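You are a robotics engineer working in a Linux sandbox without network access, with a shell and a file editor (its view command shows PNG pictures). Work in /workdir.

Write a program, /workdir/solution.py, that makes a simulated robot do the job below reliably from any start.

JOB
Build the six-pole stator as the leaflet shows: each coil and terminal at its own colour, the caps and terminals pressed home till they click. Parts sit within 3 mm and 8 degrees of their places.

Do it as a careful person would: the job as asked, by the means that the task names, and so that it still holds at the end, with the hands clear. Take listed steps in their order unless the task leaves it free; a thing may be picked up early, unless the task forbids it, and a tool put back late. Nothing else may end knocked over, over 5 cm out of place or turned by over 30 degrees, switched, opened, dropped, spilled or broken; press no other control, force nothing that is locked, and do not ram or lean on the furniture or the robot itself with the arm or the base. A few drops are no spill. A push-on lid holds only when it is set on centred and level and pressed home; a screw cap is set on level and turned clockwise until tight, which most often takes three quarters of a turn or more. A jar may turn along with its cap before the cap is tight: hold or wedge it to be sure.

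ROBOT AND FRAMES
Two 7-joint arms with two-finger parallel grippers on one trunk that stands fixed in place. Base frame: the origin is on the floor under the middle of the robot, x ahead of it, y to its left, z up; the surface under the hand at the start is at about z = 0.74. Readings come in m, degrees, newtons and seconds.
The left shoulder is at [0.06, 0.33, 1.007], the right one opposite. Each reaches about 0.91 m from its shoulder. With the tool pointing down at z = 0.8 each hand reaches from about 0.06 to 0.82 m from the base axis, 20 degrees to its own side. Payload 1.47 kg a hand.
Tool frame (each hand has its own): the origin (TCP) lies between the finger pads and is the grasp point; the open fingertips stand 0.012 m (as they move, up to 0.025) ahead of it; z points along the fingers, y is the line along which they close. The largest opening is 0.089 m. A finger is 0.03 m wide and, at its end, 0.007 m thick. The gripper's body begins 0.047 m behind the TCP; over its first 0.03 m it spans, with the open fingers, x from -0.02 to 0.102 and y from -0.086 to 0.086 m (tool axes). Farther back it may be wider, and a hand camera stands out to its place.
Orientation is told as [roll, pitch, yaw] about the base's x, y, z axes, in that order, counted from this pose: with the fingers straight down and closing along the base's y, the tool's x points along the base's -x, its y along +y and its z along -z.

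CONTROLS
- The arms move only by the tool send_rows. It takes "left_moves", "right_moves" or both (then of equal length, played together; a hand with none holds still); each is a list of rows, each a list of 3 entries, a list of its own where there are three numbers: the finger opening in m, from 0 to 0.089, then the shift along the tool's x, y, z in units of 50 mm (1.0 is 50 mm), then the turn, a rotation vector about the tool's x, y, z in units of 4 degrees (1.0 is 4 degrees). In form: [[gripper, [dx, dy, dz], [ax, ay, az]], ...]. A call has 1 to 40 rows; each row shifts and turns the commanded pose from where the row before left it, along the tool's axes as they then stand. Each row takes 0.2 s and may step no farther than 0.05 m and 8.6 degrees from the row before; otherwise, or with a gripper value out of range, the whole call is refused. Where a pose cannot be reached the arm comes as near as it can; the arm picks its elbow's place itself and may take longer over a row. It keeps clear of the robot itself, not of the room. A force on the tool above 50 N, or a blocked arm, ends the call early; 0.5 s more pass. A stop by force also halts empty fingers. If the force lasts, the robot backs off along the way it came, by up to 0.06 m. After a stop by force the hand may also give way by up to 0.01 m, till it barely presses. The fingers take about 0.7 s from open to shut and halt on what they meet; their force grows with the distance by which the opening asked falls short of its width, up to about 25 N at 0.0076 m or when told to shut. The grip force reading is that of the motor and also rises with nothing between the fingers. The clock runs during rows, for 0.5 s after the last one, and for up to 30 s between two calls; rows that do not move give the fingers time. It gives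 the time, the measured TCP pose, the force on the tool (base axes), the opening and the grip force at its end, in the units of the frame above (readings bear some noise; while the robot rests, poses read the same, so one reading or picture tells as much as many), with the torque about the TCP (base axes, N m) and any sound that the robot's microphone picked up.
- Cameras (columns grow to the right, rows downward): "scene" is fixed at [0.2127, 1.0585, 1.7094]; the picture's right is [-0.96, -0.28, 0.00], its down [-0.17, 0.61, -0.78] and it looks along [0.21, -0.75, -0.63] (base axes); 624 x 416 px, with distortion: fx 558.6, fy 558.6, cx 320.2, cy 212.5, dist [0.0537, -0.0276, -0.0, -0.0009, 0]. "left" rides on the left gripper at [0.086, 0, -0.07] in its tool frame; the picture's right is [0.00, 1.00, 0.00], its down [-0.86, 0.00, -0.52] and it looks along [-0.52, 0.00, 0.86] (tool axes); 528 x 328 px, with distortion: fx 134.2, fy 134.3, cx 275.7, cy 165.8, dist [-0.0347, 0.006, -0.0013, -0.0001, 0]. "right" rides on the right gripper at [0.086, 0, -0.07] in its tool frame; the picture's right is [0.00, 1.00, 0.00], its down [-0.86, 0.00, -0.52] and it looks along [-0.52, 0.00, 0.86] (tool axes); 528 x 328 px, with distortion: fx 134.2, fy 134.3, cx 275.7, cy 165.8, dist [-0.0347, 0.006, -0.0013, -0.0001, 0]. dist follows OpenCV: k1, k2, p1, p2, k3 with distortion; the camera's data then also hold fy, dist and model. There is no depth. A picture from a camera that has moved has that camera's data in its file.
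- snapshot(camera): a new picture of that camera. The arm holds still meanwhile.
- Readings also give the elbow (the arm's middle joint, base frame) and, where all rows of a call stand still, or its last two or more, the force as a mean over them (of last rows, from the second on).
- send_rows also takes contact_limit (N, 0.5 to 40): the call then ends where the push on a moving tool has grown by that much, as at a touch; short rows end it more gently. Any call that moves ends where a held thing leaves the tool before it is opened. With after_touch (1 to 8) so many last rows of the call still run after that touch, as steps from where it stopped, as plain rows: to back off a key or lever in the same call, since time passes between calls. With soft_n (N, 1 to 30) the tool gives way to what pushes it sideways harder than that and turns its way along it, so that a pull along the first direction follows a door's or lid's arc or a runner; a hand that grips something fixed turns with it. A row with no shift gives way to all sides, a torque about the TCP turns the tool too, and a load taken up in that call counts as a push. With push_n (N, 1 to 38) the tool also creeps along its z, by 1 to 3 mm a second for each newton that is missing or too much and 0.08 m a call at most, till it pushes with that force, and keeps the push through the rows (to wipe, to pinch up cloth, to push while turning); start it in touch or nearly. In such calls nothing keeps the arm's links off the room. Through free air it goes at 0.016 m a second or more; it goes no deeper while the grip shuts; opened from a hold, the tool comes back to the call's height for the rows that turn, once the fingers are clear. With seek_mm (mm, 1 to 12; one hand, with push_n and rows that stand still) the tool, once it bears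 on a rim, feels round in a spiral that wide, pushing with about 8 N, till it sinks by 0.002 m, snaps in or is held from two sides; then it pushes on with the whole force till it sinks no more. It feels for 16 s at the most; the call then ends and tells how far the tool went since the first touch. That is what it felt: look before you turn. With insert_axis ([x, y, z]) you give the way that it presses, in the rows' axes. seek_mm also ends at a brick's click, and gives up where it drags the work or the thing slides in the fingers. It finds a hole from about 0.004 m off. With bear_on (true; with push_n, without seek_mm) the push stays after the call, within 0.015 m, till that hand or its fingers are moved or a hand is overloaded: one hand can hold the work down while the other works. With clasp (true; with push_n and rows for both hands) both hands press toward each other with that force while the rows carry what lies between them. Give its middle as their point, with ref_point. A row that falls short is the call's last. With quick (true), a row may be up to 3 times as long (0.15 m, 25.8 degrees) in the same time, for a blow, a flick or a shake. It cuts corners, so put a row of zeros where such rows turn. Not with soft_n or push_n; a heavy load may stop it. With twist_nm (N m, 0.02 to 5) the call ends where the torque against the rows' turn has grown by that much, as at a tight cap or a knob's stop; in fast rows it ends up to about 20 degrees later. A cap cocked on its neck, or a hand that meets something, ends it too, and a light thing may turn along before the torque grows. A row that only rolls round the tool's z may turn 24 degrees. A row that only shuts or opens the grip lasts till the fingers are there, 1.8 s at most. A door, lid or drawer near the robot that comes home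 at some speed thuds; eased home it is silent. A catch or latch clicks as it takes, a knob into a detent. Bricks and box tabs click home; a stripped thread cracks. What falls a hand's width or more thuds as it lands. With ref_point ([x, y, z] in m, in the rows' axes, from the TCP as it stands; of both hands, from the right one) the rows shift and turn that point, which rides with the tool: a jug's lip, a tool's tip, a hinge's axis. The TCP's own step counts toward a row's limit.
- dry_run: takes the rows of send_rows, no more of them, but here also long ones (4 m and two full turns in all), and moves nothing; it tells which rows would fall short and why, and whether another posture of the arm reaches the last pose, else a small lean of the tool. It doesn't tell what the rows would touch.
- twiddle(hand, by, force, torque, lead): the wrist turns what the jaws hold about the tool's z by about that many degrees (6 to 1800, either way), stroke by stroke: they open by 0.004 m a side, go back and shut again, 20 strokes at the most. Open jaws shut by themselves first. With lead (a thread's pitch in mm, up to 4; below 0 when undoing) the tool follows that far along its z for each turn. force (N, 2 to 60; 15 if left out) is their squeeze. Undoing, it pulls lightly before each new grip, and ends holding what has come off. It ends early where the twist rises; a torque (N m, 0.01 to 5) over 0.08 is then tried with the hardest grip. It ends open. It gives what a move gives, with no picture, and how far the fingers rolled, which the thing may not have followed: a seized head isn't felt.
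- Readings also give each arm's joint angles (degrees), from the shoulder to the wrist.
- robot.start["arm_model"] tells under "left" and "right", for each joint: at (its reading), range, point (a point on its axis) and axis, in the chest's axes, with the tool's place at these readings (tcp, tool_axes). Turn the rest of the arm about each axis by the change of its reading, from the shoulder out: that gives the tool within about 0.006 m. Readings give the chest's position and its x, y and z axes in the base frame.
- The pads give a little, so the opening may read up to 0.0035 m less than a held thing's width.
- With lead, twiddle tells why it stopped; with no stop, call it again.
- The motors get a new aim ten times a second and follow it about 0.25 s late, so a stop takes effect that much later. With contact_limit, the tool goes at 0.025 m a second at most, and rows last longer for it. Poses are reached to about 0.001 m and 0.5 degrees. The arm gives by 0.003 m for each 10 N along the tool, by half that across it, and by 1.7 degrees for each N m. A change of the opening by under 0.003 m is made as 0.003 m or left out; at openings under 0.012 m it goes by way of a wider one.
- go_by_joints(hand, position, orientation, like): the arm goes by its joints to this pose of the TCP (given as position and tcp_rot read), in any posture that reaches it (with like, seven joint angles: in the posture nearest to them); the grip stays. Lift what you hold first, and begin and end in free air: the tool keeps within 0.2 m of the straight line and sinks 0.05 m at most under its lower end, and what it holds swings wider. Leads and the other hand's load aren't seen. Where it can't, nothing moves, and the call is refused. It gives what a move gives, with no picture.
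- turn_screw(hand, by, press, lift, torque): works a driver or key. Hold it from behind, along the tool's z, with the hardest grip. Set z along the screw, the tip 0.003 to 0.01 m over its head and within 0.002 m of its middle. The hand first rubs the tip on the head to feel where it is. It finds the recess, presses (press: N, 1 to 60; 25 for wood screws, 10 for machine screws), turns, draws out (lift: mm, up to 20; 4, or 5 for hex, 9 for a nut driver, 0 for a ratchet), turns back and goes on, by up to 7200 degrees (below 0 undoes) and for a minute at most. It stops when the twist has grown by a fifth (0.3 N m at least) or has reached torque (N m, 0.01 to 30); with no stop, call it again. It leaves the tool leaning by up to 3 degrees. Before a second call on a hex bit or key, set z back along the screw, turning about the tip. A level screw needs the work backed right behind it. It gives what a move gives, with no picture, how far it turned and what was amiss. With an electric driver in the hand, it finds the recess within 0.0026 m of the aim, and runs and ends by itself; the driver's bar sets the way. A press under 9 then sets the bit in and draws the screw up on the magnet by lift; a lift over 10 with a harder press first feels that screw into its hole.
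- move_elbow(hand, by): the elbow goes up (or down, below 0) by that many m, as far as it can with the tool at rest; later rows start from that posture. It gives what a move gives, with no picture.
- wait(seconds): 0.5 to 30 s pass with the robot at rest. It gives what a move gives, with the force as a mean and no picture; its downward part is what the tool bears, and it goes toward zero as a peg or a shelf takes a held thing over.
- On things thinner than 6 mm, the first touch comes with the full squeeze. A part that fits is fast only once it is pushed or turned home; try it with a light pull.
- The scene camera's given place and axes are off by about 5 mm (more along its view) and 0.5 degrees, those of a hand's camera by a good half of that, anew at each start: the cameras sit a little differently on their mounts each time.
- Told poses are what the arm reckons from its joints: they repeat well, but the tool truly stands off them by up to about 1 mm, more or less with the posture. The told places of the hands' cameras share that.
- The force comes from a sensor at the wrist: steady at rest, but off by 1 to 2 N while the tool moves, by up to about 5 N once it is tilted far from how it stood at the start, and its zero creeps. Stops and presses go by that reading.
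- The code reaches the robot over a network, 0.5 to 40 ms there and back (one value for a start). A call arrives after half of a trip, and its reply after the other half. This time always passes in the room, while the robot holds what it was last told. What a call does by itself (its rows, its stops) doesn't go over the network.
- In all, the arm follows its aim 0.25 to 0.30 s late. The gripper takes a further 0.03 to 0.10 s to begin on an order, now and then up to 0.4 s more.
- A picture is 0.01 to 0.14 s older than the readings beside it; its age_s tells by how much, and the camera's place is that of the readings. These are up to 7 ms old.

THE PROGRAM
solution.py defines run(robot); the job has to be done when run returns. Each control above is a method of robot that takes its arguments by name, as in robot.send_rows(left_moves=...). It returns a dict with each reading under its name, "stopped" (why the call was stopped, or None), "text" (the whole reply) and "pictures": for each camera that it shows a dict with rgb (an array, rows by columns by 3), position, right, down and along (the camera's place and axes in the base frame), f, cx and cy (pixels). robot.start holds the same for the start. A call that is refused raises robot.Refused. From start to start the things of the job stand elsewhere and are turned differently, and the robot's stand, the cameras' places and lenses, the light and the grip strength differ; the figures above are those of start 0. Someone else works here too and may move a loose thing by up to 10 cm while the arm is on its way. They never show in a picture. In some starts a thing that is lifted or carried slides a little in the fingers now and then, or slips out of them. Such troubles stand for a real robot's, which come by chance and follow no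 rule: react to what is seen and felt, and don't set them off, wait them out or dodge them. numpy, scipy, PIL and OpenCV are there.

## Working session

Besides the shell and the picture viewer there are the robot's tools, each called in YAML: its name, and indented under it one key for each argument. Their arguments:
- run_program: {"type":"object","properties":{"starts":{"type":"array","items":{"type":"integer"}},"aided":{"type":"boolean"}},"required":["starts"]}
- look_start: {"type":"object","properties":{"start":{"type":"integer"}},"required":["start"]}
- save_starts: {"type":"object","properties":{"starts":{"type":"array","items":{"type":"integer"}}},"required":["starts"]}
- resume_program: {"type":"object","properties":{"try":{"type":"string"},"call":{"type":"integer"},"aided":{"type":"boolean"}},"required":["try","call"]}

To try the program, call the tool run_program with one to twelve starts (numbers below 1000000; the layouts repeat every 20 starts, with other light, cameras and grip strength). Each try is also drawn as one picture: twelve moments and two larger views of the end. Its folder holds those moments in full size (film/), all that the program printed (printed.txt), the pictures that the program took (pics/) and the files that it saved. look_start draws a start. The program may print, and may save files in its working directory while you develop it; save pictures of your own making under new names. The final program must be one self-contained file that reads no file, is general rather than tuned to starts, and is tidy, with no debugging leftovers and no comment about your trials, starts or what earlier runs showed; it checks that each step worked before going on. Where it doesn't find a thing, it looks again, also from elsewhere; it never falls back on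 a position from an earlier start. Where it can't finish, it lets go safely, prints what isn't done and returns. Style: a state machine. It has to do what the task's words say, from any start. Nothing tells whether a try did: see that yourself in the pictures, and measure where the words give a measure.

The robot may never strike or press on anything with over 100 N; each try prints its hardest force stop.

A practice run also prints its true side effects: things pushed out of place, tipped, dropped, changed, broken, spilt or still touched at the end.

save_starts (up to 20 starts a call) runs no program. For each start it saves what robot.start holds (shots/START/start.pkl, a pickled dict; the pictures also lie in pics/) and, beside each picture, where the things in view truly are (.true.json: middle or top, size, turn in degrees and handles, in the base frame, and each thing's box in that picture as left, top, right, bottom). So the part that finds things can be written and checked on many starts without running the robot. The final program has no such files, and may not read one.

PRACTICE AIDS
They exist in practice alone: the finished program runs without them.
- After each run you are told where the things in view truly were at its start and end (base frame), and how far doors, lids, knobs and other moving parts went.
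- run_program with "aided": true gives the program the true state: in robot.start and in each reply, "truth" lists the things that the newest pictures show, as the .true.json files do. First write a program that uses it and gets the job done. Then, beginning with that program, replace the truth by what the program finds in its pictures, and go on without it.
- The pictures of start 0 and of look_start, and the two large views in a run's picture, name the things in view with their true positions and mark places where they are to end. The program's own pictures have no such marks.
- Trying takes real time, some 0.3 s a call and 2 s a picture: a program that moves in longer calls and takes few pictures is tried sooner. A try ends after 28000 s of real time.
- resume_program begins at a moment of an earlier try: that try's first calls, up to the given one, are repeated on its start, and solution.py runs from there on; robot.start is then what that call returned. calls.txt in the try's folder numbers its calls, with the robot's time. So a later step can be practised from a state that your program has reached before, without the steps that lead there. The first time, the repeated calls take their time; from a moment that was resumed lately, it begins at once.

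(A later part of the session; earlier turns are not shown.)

```bash
cd /workdir; cat src/f_plan.py
```

```text
# ------------------------------------------------------------------ planning

Step = namedtuple('Step', 'kind colour angle')
ORDER = ([[Step('coil', colour, angle) for angle in MARKS if MARKS[angle] == colour] for colour in ('yellow', 'green', 'red')]
         + [[Step('wedge', '', angle) for angle in range(0, 360, 60)], [Step('ring', '', 0)], [Step('cap', '', angle) for angle in STUDS]]
         + [[Step('terminal', colour, angle)] for angle, colour in SOCKETS.items()])

# In mm. A part's seat lies at `radius` and `height` on its `base`, and the hand needs `room` there. From `hover`
# above the seat the part is lowered to `mouth`, `wide` further outward, where the way in is widest. It then
# moves to `snug` outward and goes on down to `lowest`. It has gone in once it is less than `inside` above its seat.
Seat = namedtuple('Seat', 'base radius height room hover mouth wide snug lowest inside')
SEATS = {
    'coil': Seat('housing', 47.2, 6, -1, 53, 40, -2.3, 0.3, -2, 24),
    'wedge': Seat('housing', 53.1, 6, -2.5, 75, 51, 1.8, -0.6, 13, 33),
    'ring': Seat('housing', 0, 75, 0, 24, 19, 0, 0, -2, 7),
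    'cap': Seat('housing', 76, 84, 0, 15, 10, 0, 0, -2, 3.3),
    'terminal': Seat('ring', 52.9, 2, 2.5, 20, 15, 0, 0, -2, 7.5),
}

STEEPEST = 66

# The tool's pose in the part's frame, the width between the pads, and how unwelcome the grasp is.
Grasp = namedtuple('Grasp', 'tool width cost')
# One transfer: to the seat of `step`, or without a step to a place on the mat.
Move = namedtuple('Move', 'arm part grasp opening goal step cost')


def seat_pose(step, base):
    seat = SEATS[step.kind]
    return base.pose @ turn('z', step.angle) @ shift(seat.radius * MM, 0, seat.height * MM)


def lean_of(tool):
    return np.degrees(np.arccos(np.clip(-tool[2, 2], -1, 1)))


def pinches(point, azimuth, width, bite, leans=(), cost=0):
    """Grasps around a point (mm) that close across the part: from its top, and leaning by the given angles.

    The fingertips reach `bite` past the point. Leaning fingers may also take it with a corner of their pads.
    """
    holds = [(0, 0, bite)] + [(lean * s, aside, 4.2 if aside else bite) for lean in leans for s in (1, -1) for aside in (0, 10.8, -10.8)]
    frame = shift(*np.array(point) * MM) @ turn('z', azimuth)
    return [Grasp(frame @ turn('y', lean) @ DOWN @ shift(aside * MM, 0, reach * MM - tip_ahead(width * MM)),
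                  width * MM, cost + abs(lean) / 20 + 0.3 * bool(aside)) for lean, aside, reach in holds]


def end_pinches(part, height, widths):
    """Grasps that close along a lying part, in its line or level. `widths`: by the angle to its axis, seen from above."""
    azimuth, tilt = heading(part.pose[2, :2]), np.degrees(np.arccos(np.clip(part.pose[2, 2], -1, 1)))
    frames = [shift(z=height * MM) @ turn('z', azimuth) @ turn('y', angle) @ DOWN
              for angle in ((90, tilt) if 4 < abs(tilt - 90) < 25 else (90,))]
    holds = [(0, aside) for aside in (0, 6, -6, 10.5, -10.5)] + list(itertools.product((20, -20), (10.5, -10.5)))
    return [Grasp(frame @ turn('z', side + skew) @ turn('y', lean) @ shift(aside * MM, 0, 4.6 * MM - tip_ahead(width * MM)),
                  width * MM, 5 + (abs(aside) + abs(lean)) / 20 + 2 * bool(skew))
            for frame in frames for skew, width in widths.items() for side in (90, -90) for lean, aside in holds]


def bites(grasp, points):
    """Whether the pads reach past the widest place between them, so that the part isn't squeezed out."""
    local = apply(inverse(grasp.tool), points)
    across = local[(np.abs(local[:, 0]) < 0.014) & (local[:, 2] < tip_ahead(grasp.width) - 2 * MM), 1]
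    return len(across) > 0 and np.ptp(across) > grasp.width - 1.2 * MM


def grasps_for(part):
    """The ways to take a part as it lies. Azimuth 180 puts the hand's camera on the part's +x side."""
    kind, upright = part.kind, is_upright(part.pose)
    level, leans = heading(part.pose[2, :2]), (0, 15, 30, 45, 60, 90, 105, 120, 135, 150, 180)
    azimuths = range(0, 360, 30) if abs(part.pose[2, 2]) > 0.96 else (level, level + 180)
    if kind == 'ring':
        angles = (56, -56, 30, -30, 82, -82) if upright else (56, -56, 30, -30, 82, -82, 135, -135)
        return [grasp for angle in angles for side in (90, -90) for grasp in pinches(
            (*turned((50.7, 0), angle), 5), angle + side, 21, 4, (15,) if upright else leans[:4], abs(abs(angle) - 56) / 50)]
    if kind == 'cap':
        across = [grasp for azimuth in azimuths for grasp in pinches((0, 0, 9), azimuth, 15, 5.5, leans)]
        return across + end_pinches(part, 7.5, {0: 15, 30: 20.5, -30: 20.5, 60: 20.5, -60: 20.5})
    if kind == 'terminal':
        across = [grasp for azimuth in azimuths for grasp in pinches((0, 0, 25), azimuth, 14, 9 if upright else 5, leans)]
        return across + end_pinches(part, 18.5, {0: 37, 25: 36, -25: 36}) + end_pinches(part, 22, {60: 22, -60: 22})
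    if upright:
        faces = {'coil': ((180, 20, 0), (0, 20, 0.6), (90, 16, 1.5), (270, 16, 1.5)),
                 'wedge': ((180, 8, 0), (0, 8, 0.3), (90, 14, 1.5), (270, 14, 1.5))}[kind]
        point, bite = ((0, 0, 62), 6) if kind == 'coil' else ((1, 0, 61), 4)
        return [grasp for azimuth, width, cost in faces for grasp in pinches(point, azimuth, width, bite, (15, 30, 45), cost)]
    grasps, points = end_pinches(part, 34, {0: 68}), part.shape.points / MM
    for height, cost in {'coil': ((30, 1), (42, 1.5), (16, 2), (63, 4)), 'wedge': ((62, 1), (65, 1.5), (42, 3), (12, 3))}[kind]:
        for azimuth in (level, level + 180, 0, 90, 180, 270):
            across = turned(points[np.abs(points[:, 2] - height) < 6, :2], -azimuth)[:, 1]
            middle = turned((0, (across.min() + across.max()) / 2), azimuth)
            skew = abs(np.sin(np.radians(2 * azimuth)))
            grasps += pinches((*middle, height), azimuth, np.ptp(across), 5, leans, cost + skew)
    return [grasp for grasp in grasps if bites(grasp, part.shape.points)]


def points_of(things):
    return np.concatenate([np.zeros((0, 3))] + [apply(thing.pose, thing.shape.points[::2]) for thing in things])


def clearance(tool, opening, points):
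    """How far the hand stays from the points."""
    local = apply(inverse(tool), points)
    local = local[(local[:, 2] < 0.035) & (np.abs(local[:, 0]) < 0.12) & (np.abs(local[:, 1]) < 0.1)]
    return hand_shape(round(opening / MM)).gap(local).min() if len(local) else 1.0


def backed(tool, by):
    return tool @ shift(z=-by)


class Planner:
    """Chooses arm, grasp and goal for a part, clear of the other things. `setbacks`: (arm, pose, cost) of what went wrong."""

    def __init__(self, arms, things, mat, working, setbacks):
        self.arms, self.things, self.mat, self.working, self.setbacks = arms, things, mat, working, setbacks
        self.leaflets = [thing for thing in things if thing.kind == 'leaflet']

    def one(self, kind):
        return next(thing for thing in self.things if thing.kind == kind)

    def off_leaflet(self, tool, corners, margin=0.012):
        return all(leaflet.shape.gap(apply(inverse(leaflet.pose) @ tool, corners)).min() > margin for leaflet in self.leaflets)

    def room(self, tool, opening, points):
        """The hand's clearance; below zero where it meets the table or the leaflet."""
        corners = hand_shape(round(opening / MM)).corners
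        if apply(tool, corners)[:, 2].min() < TABLE + MM or not self.off_leaflet(tool, corners):
            return -1.0
        return clearance(tool, opening, points)

    def strain(self, arm, tool):
        """How awkward it is for the arm to work at this pose and to rise from it; infinite if it can't."""
        chain, wrist = arm.chain, wrist_of(tool)
        if any(np.linalg.norm((wrist - other.chain.shoulder)[:2]) < (0.18 if other is arm else 0.3) for other in self.arms):
            return np.inf
        joints, away = chain.solve(tool), backed(tool, 0.04)
        above = raised(away, max(0.06, TABLE + 0.16 - away[2, 3]))
        higher = [None] if joints is None else [chain.follow(joints, pose) for pose in (away, above)]
        if any(posture is None or not chain.allows(posture) for posture in higher):
            return np.inf
        stretch = max(0, 55 - np.degrees(min(posture[3] for posture in higher))) / 15
        crossing = 12 * max(0, -chain.outward * min(wrist[1], tool[1, 3], key=lambda y: chain.outward * y) - 0.1)
        failures = sum(cost for failed, pose, cost in self.setbacks if failed is arm and all(np.less(apart(pose, tool), (0.02, 20))))
        return abs(np.degrees(joints[2])) / 30 + stretch + crossing + failures

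    def takings(self, part, grasp, points):
        """For each arm that can take the part so: the opening to come down with, and the cost."""
        tool = part.pose @ grasp.tool
        if clearance(grasp.tool, grasp.width + 2 * MM, part.shape.points) < 0:
            return []
        for play, cost in ((14 * MM, 0), (7 * MM, 0.7)):
            room = min(self.room(pose, grasp.width + play, points) for pose in (tool, backed(tool, 0.02), backed(tool, 0.04)))
            if room > 1.5 * MM:
                cost += max(0, 6 - room / MM) / 3
                costs = {arm: cost + self.strain(arm, tool) + 0.7 * (arm is not self.working) for arm in self.arms}
                return [(arm, grasp.width + play, cost) for arm, cost in costs.items() if cost < np.inf]
        return []

    def moves(self, part, goals, limit=30):
        """Yields the best move of the part to each goal, cheapest first. Goals are (pose, step, cost)."""
        points = points_of([thing for thing in self.things if thing is not part])
        grasps, options = grasps_for(part), []
        for g, grasp in enumerate(grasps):
            lean = lean_of(part.pose @ grasp.tool)
            for n, (goal, step, cost) in enumerate(goals if lean < STEEPEST else []):
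                ends = np.array([lean, lean_of(goal @ grasp.tool)])
                if ends[1] < STEEPEST and not (step and grasp.cost > 0.7 and part.kind in ('coil', 'wedge')):
                    options.append((cost + grasp.cost + ends @ ends / 40 ** 2, g, n))
        takings, ready, given = {}, [], set()
        for cost, g, n in sorted(option for option in options if option[0] < limit) + [(limit, None, None)]:
            while ready and ready[0][0] < cost + 0.05:
                *_, goal, move = heapq.heappop(ready)
                if goal not in given:
                    given.add(goal)
                    yield move
            if g is None or n in given:
                continue
            if g not in takings:
                takings[g] = self.takings(part, grasps[g], points)
            (goal, step, _), grasp = goals[n], grasps[g]
            tool = raised(goal, max(2, SEATS[part.kind].lowest) * MM if step else 0) @ grasp.tool
            room = self.room(tool, grasp.width + (4 if step else 10) * MM, points) / MM if takings[g] else -np.inf
            if room > (SEATS[part.kind].room if step else 4):
                cost += max(0, 6 - room) / 2 if part.kind in ROUND else 0
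                for arm, opening, taking in takings[g]:
                    total = cost + taking + self.strain(arm, tool)
                    heapq.heappush(ready, (total, g, arm.side, n, Move(arm, part, grasp, opening, goal, step, total)))

    def seats_for(self, steps):
        azimuths = range(0, 360, 15 if steps[0].kind == 'terminal' else 30) if steps[0].kind in ROUND else (0,)
        return [(seat_pose(step, self.one(SEATS[step.kind].base)) @ turn('z', azimuth), step, 0) for step in steps for azimuth in azimuths]

    def free_spots(self, part):
        """Places on the mat with much room around them, not far from the part and the housing."""
        points = points_of([thing for thing in self.things if thing is not part])[::3, :2]
        lows, highs = np.maximum(self.mat[0] + 0.07, (0.3, -0.5)), np.minimum(self.mat[1] - 0.07, (0.7, 0.5))
        grid = np.stack(np.meshgrid(*(np.arange(low, high, 0.02) for low, high in zip(lows, highs))), -1).reshape(-1, 2)
        room = spatial.cKDTree(points).query(grid)[0] - part.shape.radius
        far = sum(np.linalg.norm(grid - thing.centre[:2], axis=1) for thing in (part, self.one('housing')))
        far += 4 * np.maximum(0, np.min([np.linalg.norm(grid - arm.chain.shoulder[:2], axis=1) for arm in self.arms], axis=0) - 0.52)
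        spots = []
        for i in np.argsort(0.08 * far - np.minimum(room, 0.06)):
            if room[i] > 0.008 and all(np.linalg.norm(grid[i] - spot) > 0.09 for spot in spots) and self.on_open_mat(grid[i]):
                spots.append(grid[i])
        return spots[:6]

    def on_open_mat(self, spot):
        return self.off_leaflet(np.eye(4), np.array([[*spot, TABLE + MM]]), 0.05)

    def rests(self, part, ready):
        """Goals on free spots of the mat: in the attitudes from which the part can be seated, or in all."""
        looks, goals, spots = LOOKS[part.kind], [], self.free_spots(part)
        fallen = looks.fallen if not ready else [LYING] if part.kind == 'cap' else []
        for attitude, cost in [(looks.usual[0], 0)] + [(attitude, 4) for attitude in fallen]:
            rest = resting(part.shape, attitude)
            rest = shift(*-apply(rest, part.shape.centre)[:2]) @ rest
            if part.kind in ROUND and abs(rest[2, 2]) < 0.5 and abs(part.pose[2, 2]) < 0.96:
                rest = rest @ turn('z', 180 - heading(part.pose[2, :2]))
            goals += [(shift(*spot) @ roll @ rest, None, cost + 0.4 * rank)
                      for rank, spot in enumerate(spots) for roll in rolls(*range(0, 360, 30))]
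        return goals

    def way(self, part, seats, stops):
        """The first move on the part's way to a seat with so many stops on the mat, at the whole way's cost; or None."""
        if not stops:
            return next(self.moves(part, seats, 12), None) if is_square(part.pose) else None
        ways = []
        for move in itertools.islice(self.moves(part, self.rests(part, stops == 1)), 40 if stops == 1 else 12):
            then = Planner(self.arms, [thing for thing in self.things if thing is not part], self.mat, move.arm, self.setbacks)
            onward = then.way(Thing(part.kind, part.colour, move.goal), seats, stops - 1)
            ways += [move._replace(cost=move.cost + onward.cost)] if onward else []
            if len(ways) >= (10 if stops == 1 else 1):
                break
        return min(ways, key=lambda move: move.cost, default=None)

    def clearing(self, thing, loose, reach):
        """A move that takes a loose part from within reach of the thing to farther away, or None."""
        def distance(place):
            return np.linalg.norm((place - thing.centre)[:2])
        for part in sorted(loose, key=lambda part: distance(part.centre)):
            if part is not thing and distance(part.centre) < reach:
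                goals = [goal for goal in self.rests(part, False) if distance(apply(goal[0], part.shape.centre)) > reach + 0.02]
                if move := next(self.moves(part, goals), None):
                    return move
        return None

    def plan(self, loose, steps):
        """The next move toward one of the steps, or None. What lies on the housing comes off it first."""
        housing, seats = self.one('housing'), self.seats_for(steps)
        parts = [part for part in loose if (part.kind, part.colour) == (steps[0].kind, steps[0].colour)]
        parts.sort(key=lambda part: np.linalg.norm(part.centre - housing.centre))
        move = self.clearing(housing, loose, 0.085)
        for stops in range(3):
            ways = [] if move else [way for part in parts if (way := self.way(part, seats, stops))]
            move = move or min(ways, key=lambda way: round(2 * way.cost), default=None)
        for part in parts:
            move = move or self.clearing(part, loose, 0.11)
        return move

    def pressing(self, point):
        """The arm and the pose that put the shut fingertips on a point from above."""
        points, options = points_of(self.things), []
        for lean, azimuth in itertools.product((0, 12), range(0, 360, 30)):
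            tool = shift(*point) @ turn('z', azimuth) @ turn('x', lean) @ DOWN @ shift(z=-tip_ahead(0))
            room = self.room(tool, 0, points[np.linalg.norm(points[:, :2] - point[:2], axis=1) > 9 * MM])
            options += [(lean / 4 + self.strain(arm, tool) + max(0, 3 - room / MM) / 2 + 3 * (arm is not self.working)
                         + apart(arm.aim, tool)[1] / 300, arm, tool) for arm in self.arms]
        return min(options, key=lambda option: option[0])[1:]

    def within_reach(self, arm, tool):
        """The pose, drawn toward easy reach and away from the leaflet as far as need be."""
        corners = hand_shape(round(OPEN / MM)).corners
        home = arm.chain.shoulder[:2] * (1, 0.5) + (0.34, 0)
        for share in np.linspace(0, 1, 21):
            pose = shift(*(home - tool[:2, 3]) * share) @ tool
            if self.off_leaflet(pose, corners, 0.025) and arm.chain.solve(pose) is not None:
                return pose
        return pose

    def ground_under(self, points, margin):
        """The height of the highest thing within the margin of each point."""
        def cells(places):
            return tuple(np.clip((places[..., :2] + (0, 0.75)) // 0.005, 0, 299).astype(int).T)
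        tops, heights = points_of([thing for thing in self.things if thing.kind != 'leaflet']), np.full((300, 300), TABLE)
        np.maximum.at(heights, cells(tops), tops[:, 2])
        size = 2 * round(margin / 0.005) + 1
        return cv2.dilate(heights, cv2.getStructuringElement(cv2.MORPH_ELLIPSE, (size, size)))[cells(points)].T

    def lifted(self, path, body, loaded):
        """The path at a safe height. A load goes low where it can, so that it wouldn't fall far."""
        points = np.array([apply(pose, body) for pose in path])
        ground = self.ground_under(points, 0.025) if loaded else np.maximum(self.ground_under(points, 0.06), TABLE + 0.07)
        needs = np.array([pose[2, 3] for pose in path]) + (ground + 0.016 - points[..., 2]).max(1)
        lowest = np.linspace(path[0][2, 3], path[-1][2, 3], len(path))
        lowest[1:-1] *= not loaded
        needs = np.maximum(ndimage.maximum_filter1d(needs, 3), lowest)
        heights = np.minimum(np.maximum.accumulate(needs), np.maximum.accumulate(needs[::-1])[::-1])
        return [at_height(pose, height) for pose, height in zip(path, heights)]

    def route(self, arm, goal, load=None):
        """Poses that lead the hand over all things to the goal. `load`: the corners of what it holds."""
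        hand = hand_shape(round(max(arm.opening, arm.width) / MM))
        body = np.concatenate([hand.corners, hand.points] + ([] if load is None else [load]))
        joints, shares = arm.chain.solve(goal), np.linspace(0, 1, 13)
        turns = [between(arm.aim, goal, share) if joints is None or share in (0, 1)
                 else arm.chain.forward(arm.joints + (joints - arm.joints) * share)[0] for share in shares]
        for pull in (0, 0.05, 0.1, 0.16, 0.24, 0.32):
            ends = [wrist_of(pose) - (min(pull, max(0, pose[0, 3] - 0.35)), 0, 0) for pose in (arm.aim, goal)]
            path = [arm.aim] + [shift(*ends[0] + (ends[1] - ends[0]) * share - wrist_of(pose)) @ pose
                                for share, pose in zip(shares, turns)] + [goal]
            path = [arm.aim] + [pose for a, b in zip(path, path[1:]) for pose in steps_to(a, b, 0.03, 7.5)]
            path = self.lifted(path, body, load is not None)
            if all(self.off_leaflet(pose, body, 0.01) for pose in path[2:-2]):
                break
        return path + [goal]
```

```bash
cd /workdir; cat src/g_build.py src/z_run.py
```

```text
# ------------------------------------------------------------------ the job

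ON_TABLE = freedom([5, 5, 0.001], [0.001, 0.001, 20])
ASKEW = freedom([5, 5, 2.5], [4, 4, 20])
IN_FINGERS = freedom([2, 1.5, 3], [2, 3, 3])
AS_SEEN_NOW = freedom([1.5, 1.5, 0.3], [0.01, 0.01, 0.3])
ALL_THINGS = [(kind, '') for kind in FIXTURES] + [(step.kind, step.colour) for steps in ORDER for step in steps]

# Where a hand looks from, beside the housing on its own side: ahead, outward, height, and its turn.
LOOKOUTS = ((0.1, 0.15, 0.97, 0), (0.12, 0.4, 0.97, 30), (-0.1, 0.42, 0.97, 50), (-0.02, 0.28, 0.95, 180),
            (0.0, 0.02, 0.9, 180), (0.0, 0.02, 0.9, 90), (-0.02, 0.0, 0.9, 0), (0.0, 0.0, 0.9, -90))

# Offsets in mm along and across the pads from where the pictures put a seat, in the order in which they are tried.
PECKS = sorted(itertools.product(np.arange(-3.7, 3, 1.1), np.arange(-1.6, 1.7, 0.8)),
               key=lambda offset: np.hypot(offset[0] + 0.35, 1.7 * offset[1]))[:19]
# The pads centre what they hold, so an offset that a picture shows between them is partly the camera's own error.
# A terminal's socket is measured from just as near, and there the error cancels.
PADS, CAMERA_SHARE = np.array([0, 0, 0.02]), np.array([0.3, 0.85, 0])
PRESS_FORCES = (12, 22, 30, 38)
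MOST_TRIES = 20


def looking_down(x, y, z, yaw):
    return tool_pose([x, y, z], [0, 0, yaw])


class Builder:
    """The state machine. Each state is a method that returns the next one."""

    def __init__(self, robot):
        self.robot, self.sounds = robot, Counter()
        self.arms = [Arm(robot, side, self.sounds) for side in ('left', 'right')]
        self.cameras = {arm: Camera(robot.start['pictures'][arm.side], arm.pose) for arm in self.arms}
        self.arm = None
        self.mat, self.things, self.lost = np.array(BENCH), [], []
        self.seated, self.unclicked, self.loosened = {}, set(), []
        self.move, self.origin, self.held = None, None, None
        self.tries, self.setbacks = Counter(), []

    def run(self):
        state = self.survey
        while state:
            try:
                state = state()
            except self.robot.Refused:
                state = self.recover if self.may_try('recover') else self.report

    # -------------------------------------------------------------- helpers

    @property
    def planner(self):
        return Planner(self.arms, self.things, self.mat, self.arm, self.setbacks)

    def one(self, kind):
        return next((thing for thing in self.things if thing.kind == kind), None)

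    def others(self, *things):
        return [thing for thing in self.things if thing not in things]

    def loose_parts(self):
        return [thing for thing in self.others(*(move.part for move in self.seated.values())) if thing.kind not in FIXTURES]

    def missing(self):
        return list((Counter(ALL_THINGS) - Counter((thing.kind, thing.colour) for thing in self.things)).elements())

    def open_steps(self):
        """What is left of the leaflet's present step."""
        return next(filter(None, ([step for step in steps if step not in self.seated] for steps in ORDER)), [])

    def may_try(self, what):
        """Counts one more try at the present step. Tells whether there have been few enough."""
        self.tries[what] += 1
        return self.tries[what] <= MOST_TRIES

    def forget(self, thing):
        self.things = self.others(thing)
        self.lost.append(thing)

    def holding(self):
        return self.arm.width > 3 * MM

    def holding_well(self):
        """Whether the fingers stand as far apart as planned. That matters less on the way to the mat."""
        slack = 0 if self.move.step else 5 * MM
        return self.holding() and -5 * MM - slack < self.arm.width - self.move.grasp.width < 3 * MM + slack

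    def look(self):
        picture = self.robot.snapshot(camera=self.arm.side)['pictures'][self.arm.side]
        return View(self.cameras[self.arm], picture, self.arm.width)

    def travel(self, goal, load=None):
        """Takes the working hand over all things to the pose. Tells whether it got there."""
        arm = self.arm
        *way, goal = self.planner.route(arm, goal, load)
        if not arm.move(*way):
            return False
        if arm.short() or arm.wound_up():
            above, arm.aim = self.planner.within_reach(arm, at_height(way[-1], max(way[-1][2, 3], TABLE + 0.2))), arm.pose
            if not arm.move(at_height(arm.aim, max(arm.aim[2, 3], above[2, 3]))):
                return False
            arm.jump(above)
            if not arm.move(*self.planner.route(arm, goal, load)[:-1]) or arm.short():
                arm.aim = arm.pose
                return False
        if apart(arm.aim, goal)[0] > MM and not arm.feel(goal, 8, 0.005):
            return False
        arm.trim()
        return not arm.stopped

    def park(self):
        outward = self.arm.chain.outward
        self.travel(looking_down(0.32, 0.56 * outward, 1.04, 45 * outward))
        self.arm = None

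    def use(self, arm):
        if self.arm not in (None, arm):
            self.park()
        self.arm = arm

    def look_from(self, x, y, z, yaw):
        self.arm.opening = OPEN
        self.travel(self.planner.within_reach(self.arm, looking_down(x, y, z, yaw)))
        return self.look()

    def add(self, views, fallen):
        """Looks for the missing things in the pictures."""
        found = find(views, self.missing(), self.things, self.mat, fallen)
        self.things += found
        for thing in found:
            best = sorted(views, key=lambda view: -view.rewards_of(thing.shape, thing.pose[None], 5)[1].sum())[:5]
            thing.views = best if fallen or self.play_of(thing) is ASKEW else []
            share = refine(best, thing, self.others(thing), self.play_of(thing))
            log('    added', fmt(thing), round(share, 2))
            if fallen and share < (0.42 if thing.kind == 'cap' else 0.2):
                self.things.remove(thing)

    def play_of(self, thing):
        """How far a resting thing may be from its reckoned pose."""
        if is_upright(thing.pose) and is_square(thing.pose):
            return ON_TABLE
        propped = distance_to(thing, self.others(thing)) < 0
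        return ON_TABLE if thing.kind in ROUND and is_square(thing.pose) and not propped else ASKEW

    def forget_moved(self, views):
        """Forgets the loose parts that the pictures no longer show in their places. Tells whether there were any."""
        gone = []
        for thing in self.loose_parts():
            near = [view for view in views if np.linalg.norm(view.pose[:3, 3] - thing.centre) < 0.33]
            for view in near:
                view.hide_behind(self.others(thing))
            merit, area = quality(near, thing) if near else (0, 0)
            if merit < 0 and area > 30:
                gone.append(thing)
                log('   gone', fmt(thing), merit, area)
        for thing in gone:
            self.forget(thing)
        return bool(gone)

    def seat_seen(self, view, part, step):
        """The pose of the part's seat as this picture shows it."""
        base = self.one(SEATS[part.kind].base)
        reckoned = base.pose
        best_fit([view], base, [reckoned @ place for place in NEARBY], reckoned, AS_SEEN_NOW, [*self.others(part), part])
        log('  base', (base.pose - reckoned)[:3, 3] * 1e3, fmt(base))
        seat, base.pose = seat_pose(step, base), reckoned
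        return unrolled(seat, part.pose) if part.kind in ROUND else seat

    # -------------------------------------------------------------- states: getting to know the bench

    def survey(self):
        """Finds the housing, measures each camera's mount on it, and then finds all the other things."""
        left, right = self.arms
        self.use(right)
        views = [View(self.cameras[arm], self.robot.start['pictures'][arm.side], arm.width) for arm in self.arms]
        for arm in (left, right):
            self.use(arm)
            outward = arm.chain.outward
            own = [self.look_from(0.38, 0.13 * outward, 0.97, 5 * outward)]
            for x, y, yaw in ((0.46, 0, 0), (0.42, 0.3, -30), (0.42, -0.05, -40), (0.4, 0.1, 180)):
                if not (self.one('housing') and self.one('leaflet')):
                    own.append(self.look_from(x, y * outward, 1.0, yaw * outward))
                    wanted = [(kind, '') for kind in ('housing', 'leaflet') if not self.one(kind)]
                    self.things += find(views + own, wanted, self.things, find_mat(views + own))
            housing = self.one('housing')
            if housing is None:
                return self.finish
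            x, y = housing.pose[:2, 3]
            own += [self.look_from(x + ahead, y + aside * outward, z, yaw * outward) for ahead, aside, z, yaw in LOOKOUTS]
            housing.pose = climb(own, housing.shape, housing.pose, ON_TABLE, every=10)
            for reaches in ((6, 5, 4, 3, 2), (3, 2, 1.5, 1.2)):
                adjust(own, [(housing, housing.pose, ON_TABLE * 2)], reaches=reaches, mounts=True)
                refine(own, housing, [], ON_TABLE)
            views += own
        views = views[2:]
        self.mat = find_mat(views)
        self.things = [housing]
        self.add(views, False)
        return self.choose

    def search(self):
        """Looks for missing things from several sides: where they were last, and then all over the mat."""
        if not self.may_try('search'):
            return self.finish
        sought = {(thing.kind, thing.colour) for thing in self.lost + self.open_steps()}
        twist, (x, y) = 23 * (self.tries['search'] - 1), self.one('housing').pose[:2, 3]
        rounds = [[(*thing.centre[:2], 0.92, twist + yaw) for yaw in (0, 90, 180, 270)] for thing in self.lost[-2:]]
        sides = [[(x + ahead, y + aside * outward, z, twist + yaw * outward) for ahead, aside, z, yaw in LOOKOUTS[:6]] for outward in (1, -1)]
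        rounds += sorted(sides, key=lambda poses: abs(poses[0][1] - (rounds or sides)[0][0][1]))
        views = []
        for poses in rounds:
            distances = {arm: np.linalg.norm(arm.chain.shoulder[:2] - poses[1][:2]) for arm in self.arms}
            if distances.get(self.arm, 1) > 0.62:
                self.use(min(distances, key=distances.get))
            views += [self.look_from(*pose) for pose in poses]
            self.forget_moved(views)
            self.add(views, True)
            if sought.isdisjoint(self.missing()):
                break
        self.lost = []
        return self.choose

    # -------------------------------------------------------------- states: fetching a part

    def choose(self):
        """Plans the next move for the leaflet's next step."""
        steps = self.open_steps()
        if self.sounds['pop'] or not (steps or self.loosened):
            return self.inspect
        if self.loosened:
            self.move, self.sounds['click'] = self.seated[self.loosened[0]], 0
            return self.press
        self.move = self.planner.plan(self.loose_parts(), steps)
        if self.move is None:
            for part in self.loose_parts():
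                if (part.kind, part.colour) == (steps[0].kind, steps[0].colour):
                    log('  NONE', fmt(part))
                    self.forget(part)
            return self.search
        if not self.may_try('move'):
            return self.finish
        self.use(self.move.arm)
        log('  plan', fmt(self.move.part), self.move.arm.side, self.move.step, 'cost', round(self.move.cost, 1), 'pick', tool_angles(self.move.part.pose @ self.move.grasp.tool), 'goal', self.move.goal[:3, 3] * 1e3, tool_angles(self.move.goal @ self.move.grasp.tool))
        return self.approach

    def approach(self):
        """Goes to the part, and checks on the way that it and its neighbours still are where they were."""
        arm, part, planned = self.arm, self.move.part, self.move.part.pose
        tool = planned @ self.move.grasp.tool
        arm.opening = self.move.opening
        if not self.travel(raised(backed(tool, 0.04), 0.055)):
            self.setbacks.append((arm, tool, 6))
            return self.choose
        views = [self.look()]
        if self.forget_moved(views):
            return self.search
        arm.feel(backed(tool, 0.04), 6, 0.005)
        views.append(self.look())
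        share = refine(views + part.views, part, self.others(part), self.play_of(part))
        part.views = part.views and (views + part.views)[:9]
        log('  seen', fmt(part), share, quality(views, part), np.array(apart(planned, part.pose)) * (1e3, 1))
        if share < 0.3 or quality(views, part)[0] < 0.2:
            self.forget(part)
            return self.search
        if part.kind in ROUND:
            part.pose = unrolled(part.pose, planned)
        return self.grasp if all(np.less(apart(planned, part.pose), (4 * MM, 7))) else self.choose

    def grasp(self):
        """Comes down on the part, shuts the fingers and measures how the part sits in them."""
        arm, part, grasp = self.arm, self.move.part, self.move.grasp
        tool = part.pose @ grasp.tool
        spare = max(0, TABLE + 5 * MM - apply(tool, hand_shape(round(grasp.width / MM)).corners)[:, 2].min())
        if arm.feel(raised(backed(tool, 0.025), spare), 6, 0.005):
            arm.trim()
            if arm.feel(raised(tool, spare), 5, 0.004):
                arm.feel(tool, 2.5, 0.001)
                arm.grip(0)
        if arm.opening > 0 or not self.holding_well():
            return self.let_be
        view, self.origin = self.look(), part.pose
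        poses = [at_height(view.tool @ shift(y=y * MM) @ inverse(grasp.tool), part.pose[2, 3]) for y in (0, -1.5, 1.5)]
        share = best_fit([view], part, poses, shift(*part.centre), freedom([1.5, 1.5, 0.2], [0.5, 0.5, 2]), self.others(part))
        self.held, self.things = inverse(view.tool) @ part.pose, self.others(part)
        log('  held', share, quality([view], part), off_nominal(self))
        if part.kind != 'terminal':
            self.held = shift(*(PADS - apply(self.held @ grasp.tool, PADS)) * CAMERA_SHARE) @ self.held
        if arm.feel(raised(arm.aim, 0.02), 25, 0.005):
            return self.carry
        if self.holding():
            return self.let_be
        self.setbacks.append((arm, tool, 2))
        return self.dropped

    def let_be(self):
        """The part can't be taken in this way, or isn't where it seemed to be."""
        arm, move = self.arm, self.move
        self.setbacks.append((arm, move.part.pose @ move.grasp.tool, 5))
        arm.grip(max(move.opening, arm.width + 4 * MM))
        arm.move(backed(arm.aim, 0.04), stride=0.01)
        self.held = None
        self.forget(move.part)
        return self.search

    def carry(self):
        """Takes the part to just above its goal."""
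        arm, move = self.arm, self.move
        tool = move.goal @ inverse(self.held)
        hover = raised(tool, SEATS[move.part.kind].hover * MM if move.step else 0.015)
        self.travel(hover, apply(self.held, move.part.shape.corners))
        if not self.holding():
            return self.dropped
        if all(np.less(apart(arm.pose, hover), (8 * MM, 4))):
            return self.set_down if not move.step else self.align if self.holding_well() else self.put_back
        return self.set_down if move.goal is self.origin else self.put_back

    def dropped(self):
        """The part has left the fingers."""
        self.move.part.pose, self.held = self.arm.pose @ self.held, None
        self.forget(self.move.part)
        self.arm.move(raised(self.arm.aim, 0.03), stride=0.01)
        return self.search

    def put_back(self):
        """The part can't be fitted as it is held: it goes back to where it lay, to be taken anew."""
        self.setbacks.append((self.arm, self.move.goal @ self.move.grasp.tool, 2))
        self.move = self.move._replace(goal=self.origin, step=None)
        return self.carry

    def set_down(self):
        """Lowers the part till it stands."""
        arm = self.arm
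        height = (self.move.goal @ inverse(self.held))[2, 3]
        if arm.feel(at_height(arm.aim, height + 0.01), 4, 0.004):
            arm.feel(at_height(arm.aim, height - 1.5 * MM), 3, 0.0015)
        return self.release if self.holding() else self.dropped

    def release(self):
        """Opens the fingers and draws the hand back."""
        arm, move, part = self.arm, self.move, self.move.part
        arm.grip(max(arm.width + (4.5 if move.step else 10) * MM, 0.0125))
        part.pose, part.views, self.held = arm.pose @ self.held, [], None
        if not move.step:
            part.pose = shift(*(part.centre - apply(move.goal, part.shape.centre))[:2]) @ move.goal
        self.things.append(part)
        arm.move(backed(arm.aim, 0.025), raised(backed(arm.aim, 0.04), 0.015), stride=0.01)
        return self.check if move.step else self.choose

    # -------------------------------------------------------------- states: fitting it

    def align(self):
        """Measures where the seat is. The ring, which may yield in the fingers, is measured in the same picture."""
        part, view = self.move.part, self.look()
        part.pose = view.tool @ self.held
        if part.kind == 'ring':
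            pads = view.tool @ shift(z=0.02)
            poses = [pads @ shift(0, y * MM, z * MM) @ turn('z', yaw) @ inverse(pads) @ grip
                     for grip in (part.pose, view.tool @ inverse(self.move.grasp.tool))
                     for y, z, yaw in itertools.product((0, -2.7, 2.7), (-1, 3), (0, -3, 3))]
            best_fit([view], part, poses, pads, IN_FINGERS, self.things)
            share = fit_ring([view], part, pads, IN_FINGERS, self.things)
            self.held = inverse(view.tool) @ part.pose
            log('  tight', share, off_nominal(self))
            if share < 0.5:
                return self.put_back
        self.move = self.move._replace(goal=self.seat_seen(view, part, self.move.step))
        return self.insert

    def insert(self):
        """Lowers the part into its seat by feel, trying beside the seat if it is held up."""
        arm, kind, goal = self.arm, self.move.part.kind, self.move.goal
        seat, tool = SEATS[kind], goal @ inverse(self.held)
        across = unit(tool[:3, 1] * (1, 1, 0))
        ways, outward = np.c_[np.cross(UP, across), across] * MM, goal[:3, 0] * MM
        force, stride = (4 if kind == 'ring' else 7), (0.003 if kind in ('coil', 'wedge') else 0.0015)
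        self.sounds['click'] = 0
        for offset in PECKS:
            wide, snug = (shift(*ways @ offset + outward * by) @ tool for by in (seat.wide, seat.snug))
            if arm.move(at_height(arm.aim, tool[2, 3] + seat.hover * MM), raised(wide, seat.hover * MM), stride=0.005):
                arm.trim()
                if arm.feel(raised(wide, seat.mouth * MM), 4, 0.003) and (seat.wide == seat.snug or arm.move(raised(snug, seat.mouth * MM))):
                    arm.feel(raised(snug, seat.lowest * MM), force, stride)
            log('  peck', tuple(np.round(offset, 1).tolist()), (arm.pose - snug)[:3, 3] * 1e3)
            if not self.holding():
                return self.dropped
            if arm.pose[2, 3] - tool[2, 3] < seat.inside * MM or self.sounds['click']:
                return self.release
        return self.put_back

    def check(self):
        """Looks whether the part stands in its seat, and how deep."""
        part, step = self.move.part, self.move.step
        self.arm.grip(0.06)
        view = self.look()
        seat = self.seat_seen(view, part, step)
        share = best_fit([view], part, [seat, at_height(seat, part.pose[2, 3])], seat, freedom([0.5, 0.5, 3], [1, 1, 2]),
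                         self.others(part), (4, 3, 2, 1.5, 1.2))
        proud = part.pose[2, 3] - seat[2, 3]
        log('  check', share, quality([view], part), (inverse(seat) @ part.pose)[:3, 3] * 1e3, np.degrees(rotvec(inverse(seat) @ part.pose)))
        if quality([view], part)[0] < 0:
            self.forget(part)
            return self.search
        if part.kind == 'ring':
            return self.note_seated if proud < 2.5 * MM else self.choose
        self.move, part.pose = self.move._replace(goal=seat), raised(seat, max(0, proud))
        return self.press if part.kind in ROUND or proud > 3.5 * MM else self.note_seated

    def press(self):
        """Presses the part home with the shut fingertips; one that has a catch, harder and harder till it clicks."""
        move, part = self.move, self.move.part
        arm, tool = self.planner.pressing(apply(move.goal, (0, 0, part.shape.corners[:, 2].max())))
        self.use(arm)
        arm.opening = 0
        if self.travel(raised(tool, part.pose[2, 3] - move.goal[2, 3] + 0.012)):
            arm.feel(raised(tool, -0.003), 3, 0.0015)
            for force in PRESS_FORCES if part.kind in ROUND else PRESS_FORCES[:1]:
                arm.send(arm.still(10), push_n=force, soft_n=2)
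                arm.aim = arm.pose
                log('  press', force, (arm.pose - tool)[:3, 3] * 1e3, self.sounds['click'])
                if self.sounds['click']:
                    break
            if part.kind in ROUND and not self.sounds['click'] and self.tries['press']:
                arm.move(raised(arm.aim, -0.05), stride=0.002, rest=0, soft_n=2, contact_limit=40)
                arm.aim = arm.pose
                log('  press', 45, (arm.pose - tool)[:3, 3] * 1e3, self.sounds['click'])
        home = self.sounds['click'] or move.step in self.loosened if part.kind in ROUND else arm.pose[2, 3] - tool[2, 3] < 2 * MM
        arm.move(raised(arm.aim, 0.04), stride=0.005)
        arm.trim()
        self.tries['press'] += 1
        if not home and self.tries['press'] < 3:
            self.setbacks.append((arm, tool, 2))
            return self.check
        if not home:
            self.unclicked.add(move.step)
        return self.note_seated

    def note_seated(self):
        move = self.move
        move.part.pose = seat_pose(move.step, self.one(SEATS[move.step.kind].base))
        self.seated[move.step], self.tries, self.setbacks = move, Counter(), []
        self.loosened = [step for step in self.loosened if step != move.step]
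        return self.choose

    # -------------------------------------------------------------- states: the end

    def inspect(self):
        """Looks the stator over from two sides. After a catch was heard to pop, all are pressed again."""
        x, y = self.one('housing').pose[:2, 3]
        views = [self.look_from(x, y, 0.92, yaw) for yaw in (-130, 130)]
        for step, move in list(self.seated.items()):
            if step.kind in ROUND:
                for view in views:
                    view.hide_behind(self.others(move.part))
                log('  inspect', step, quality(views, move.part))
                if quality(views, move.part)[0] < 0:
                    self.forget(self.seated.pop(step).part)
        if self.sounds.pop('pop', 0):
            self.loosened = [step for step in self.seated if step.kind in ROUND]
        return self.search if self.lost else self.choose if self.open_steps() or self.loosened else self.finish

    def recover(self):
        """A call was refused. What the hand holds goes back to where it lay."""
        for arm in self.arms:
            arm.aim = arm.pose
        return self.put_back if self.held is not None else self.choose if self.one('housing') else self.survey

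    def finish(self):
        if self.arm:
            self.park()
        return self.report

    def report(self):
        left = [step for steps in ORDER for step in steps if step not in self.seated or step in self.unclicked]
        print('Not done: ' + ', '.join(f'{step.colour} {step.kind} at {step.angle} degrees'.strip() for step in left) if left else 'Done.')


def run(robot):
    Builder(robot).run()
```

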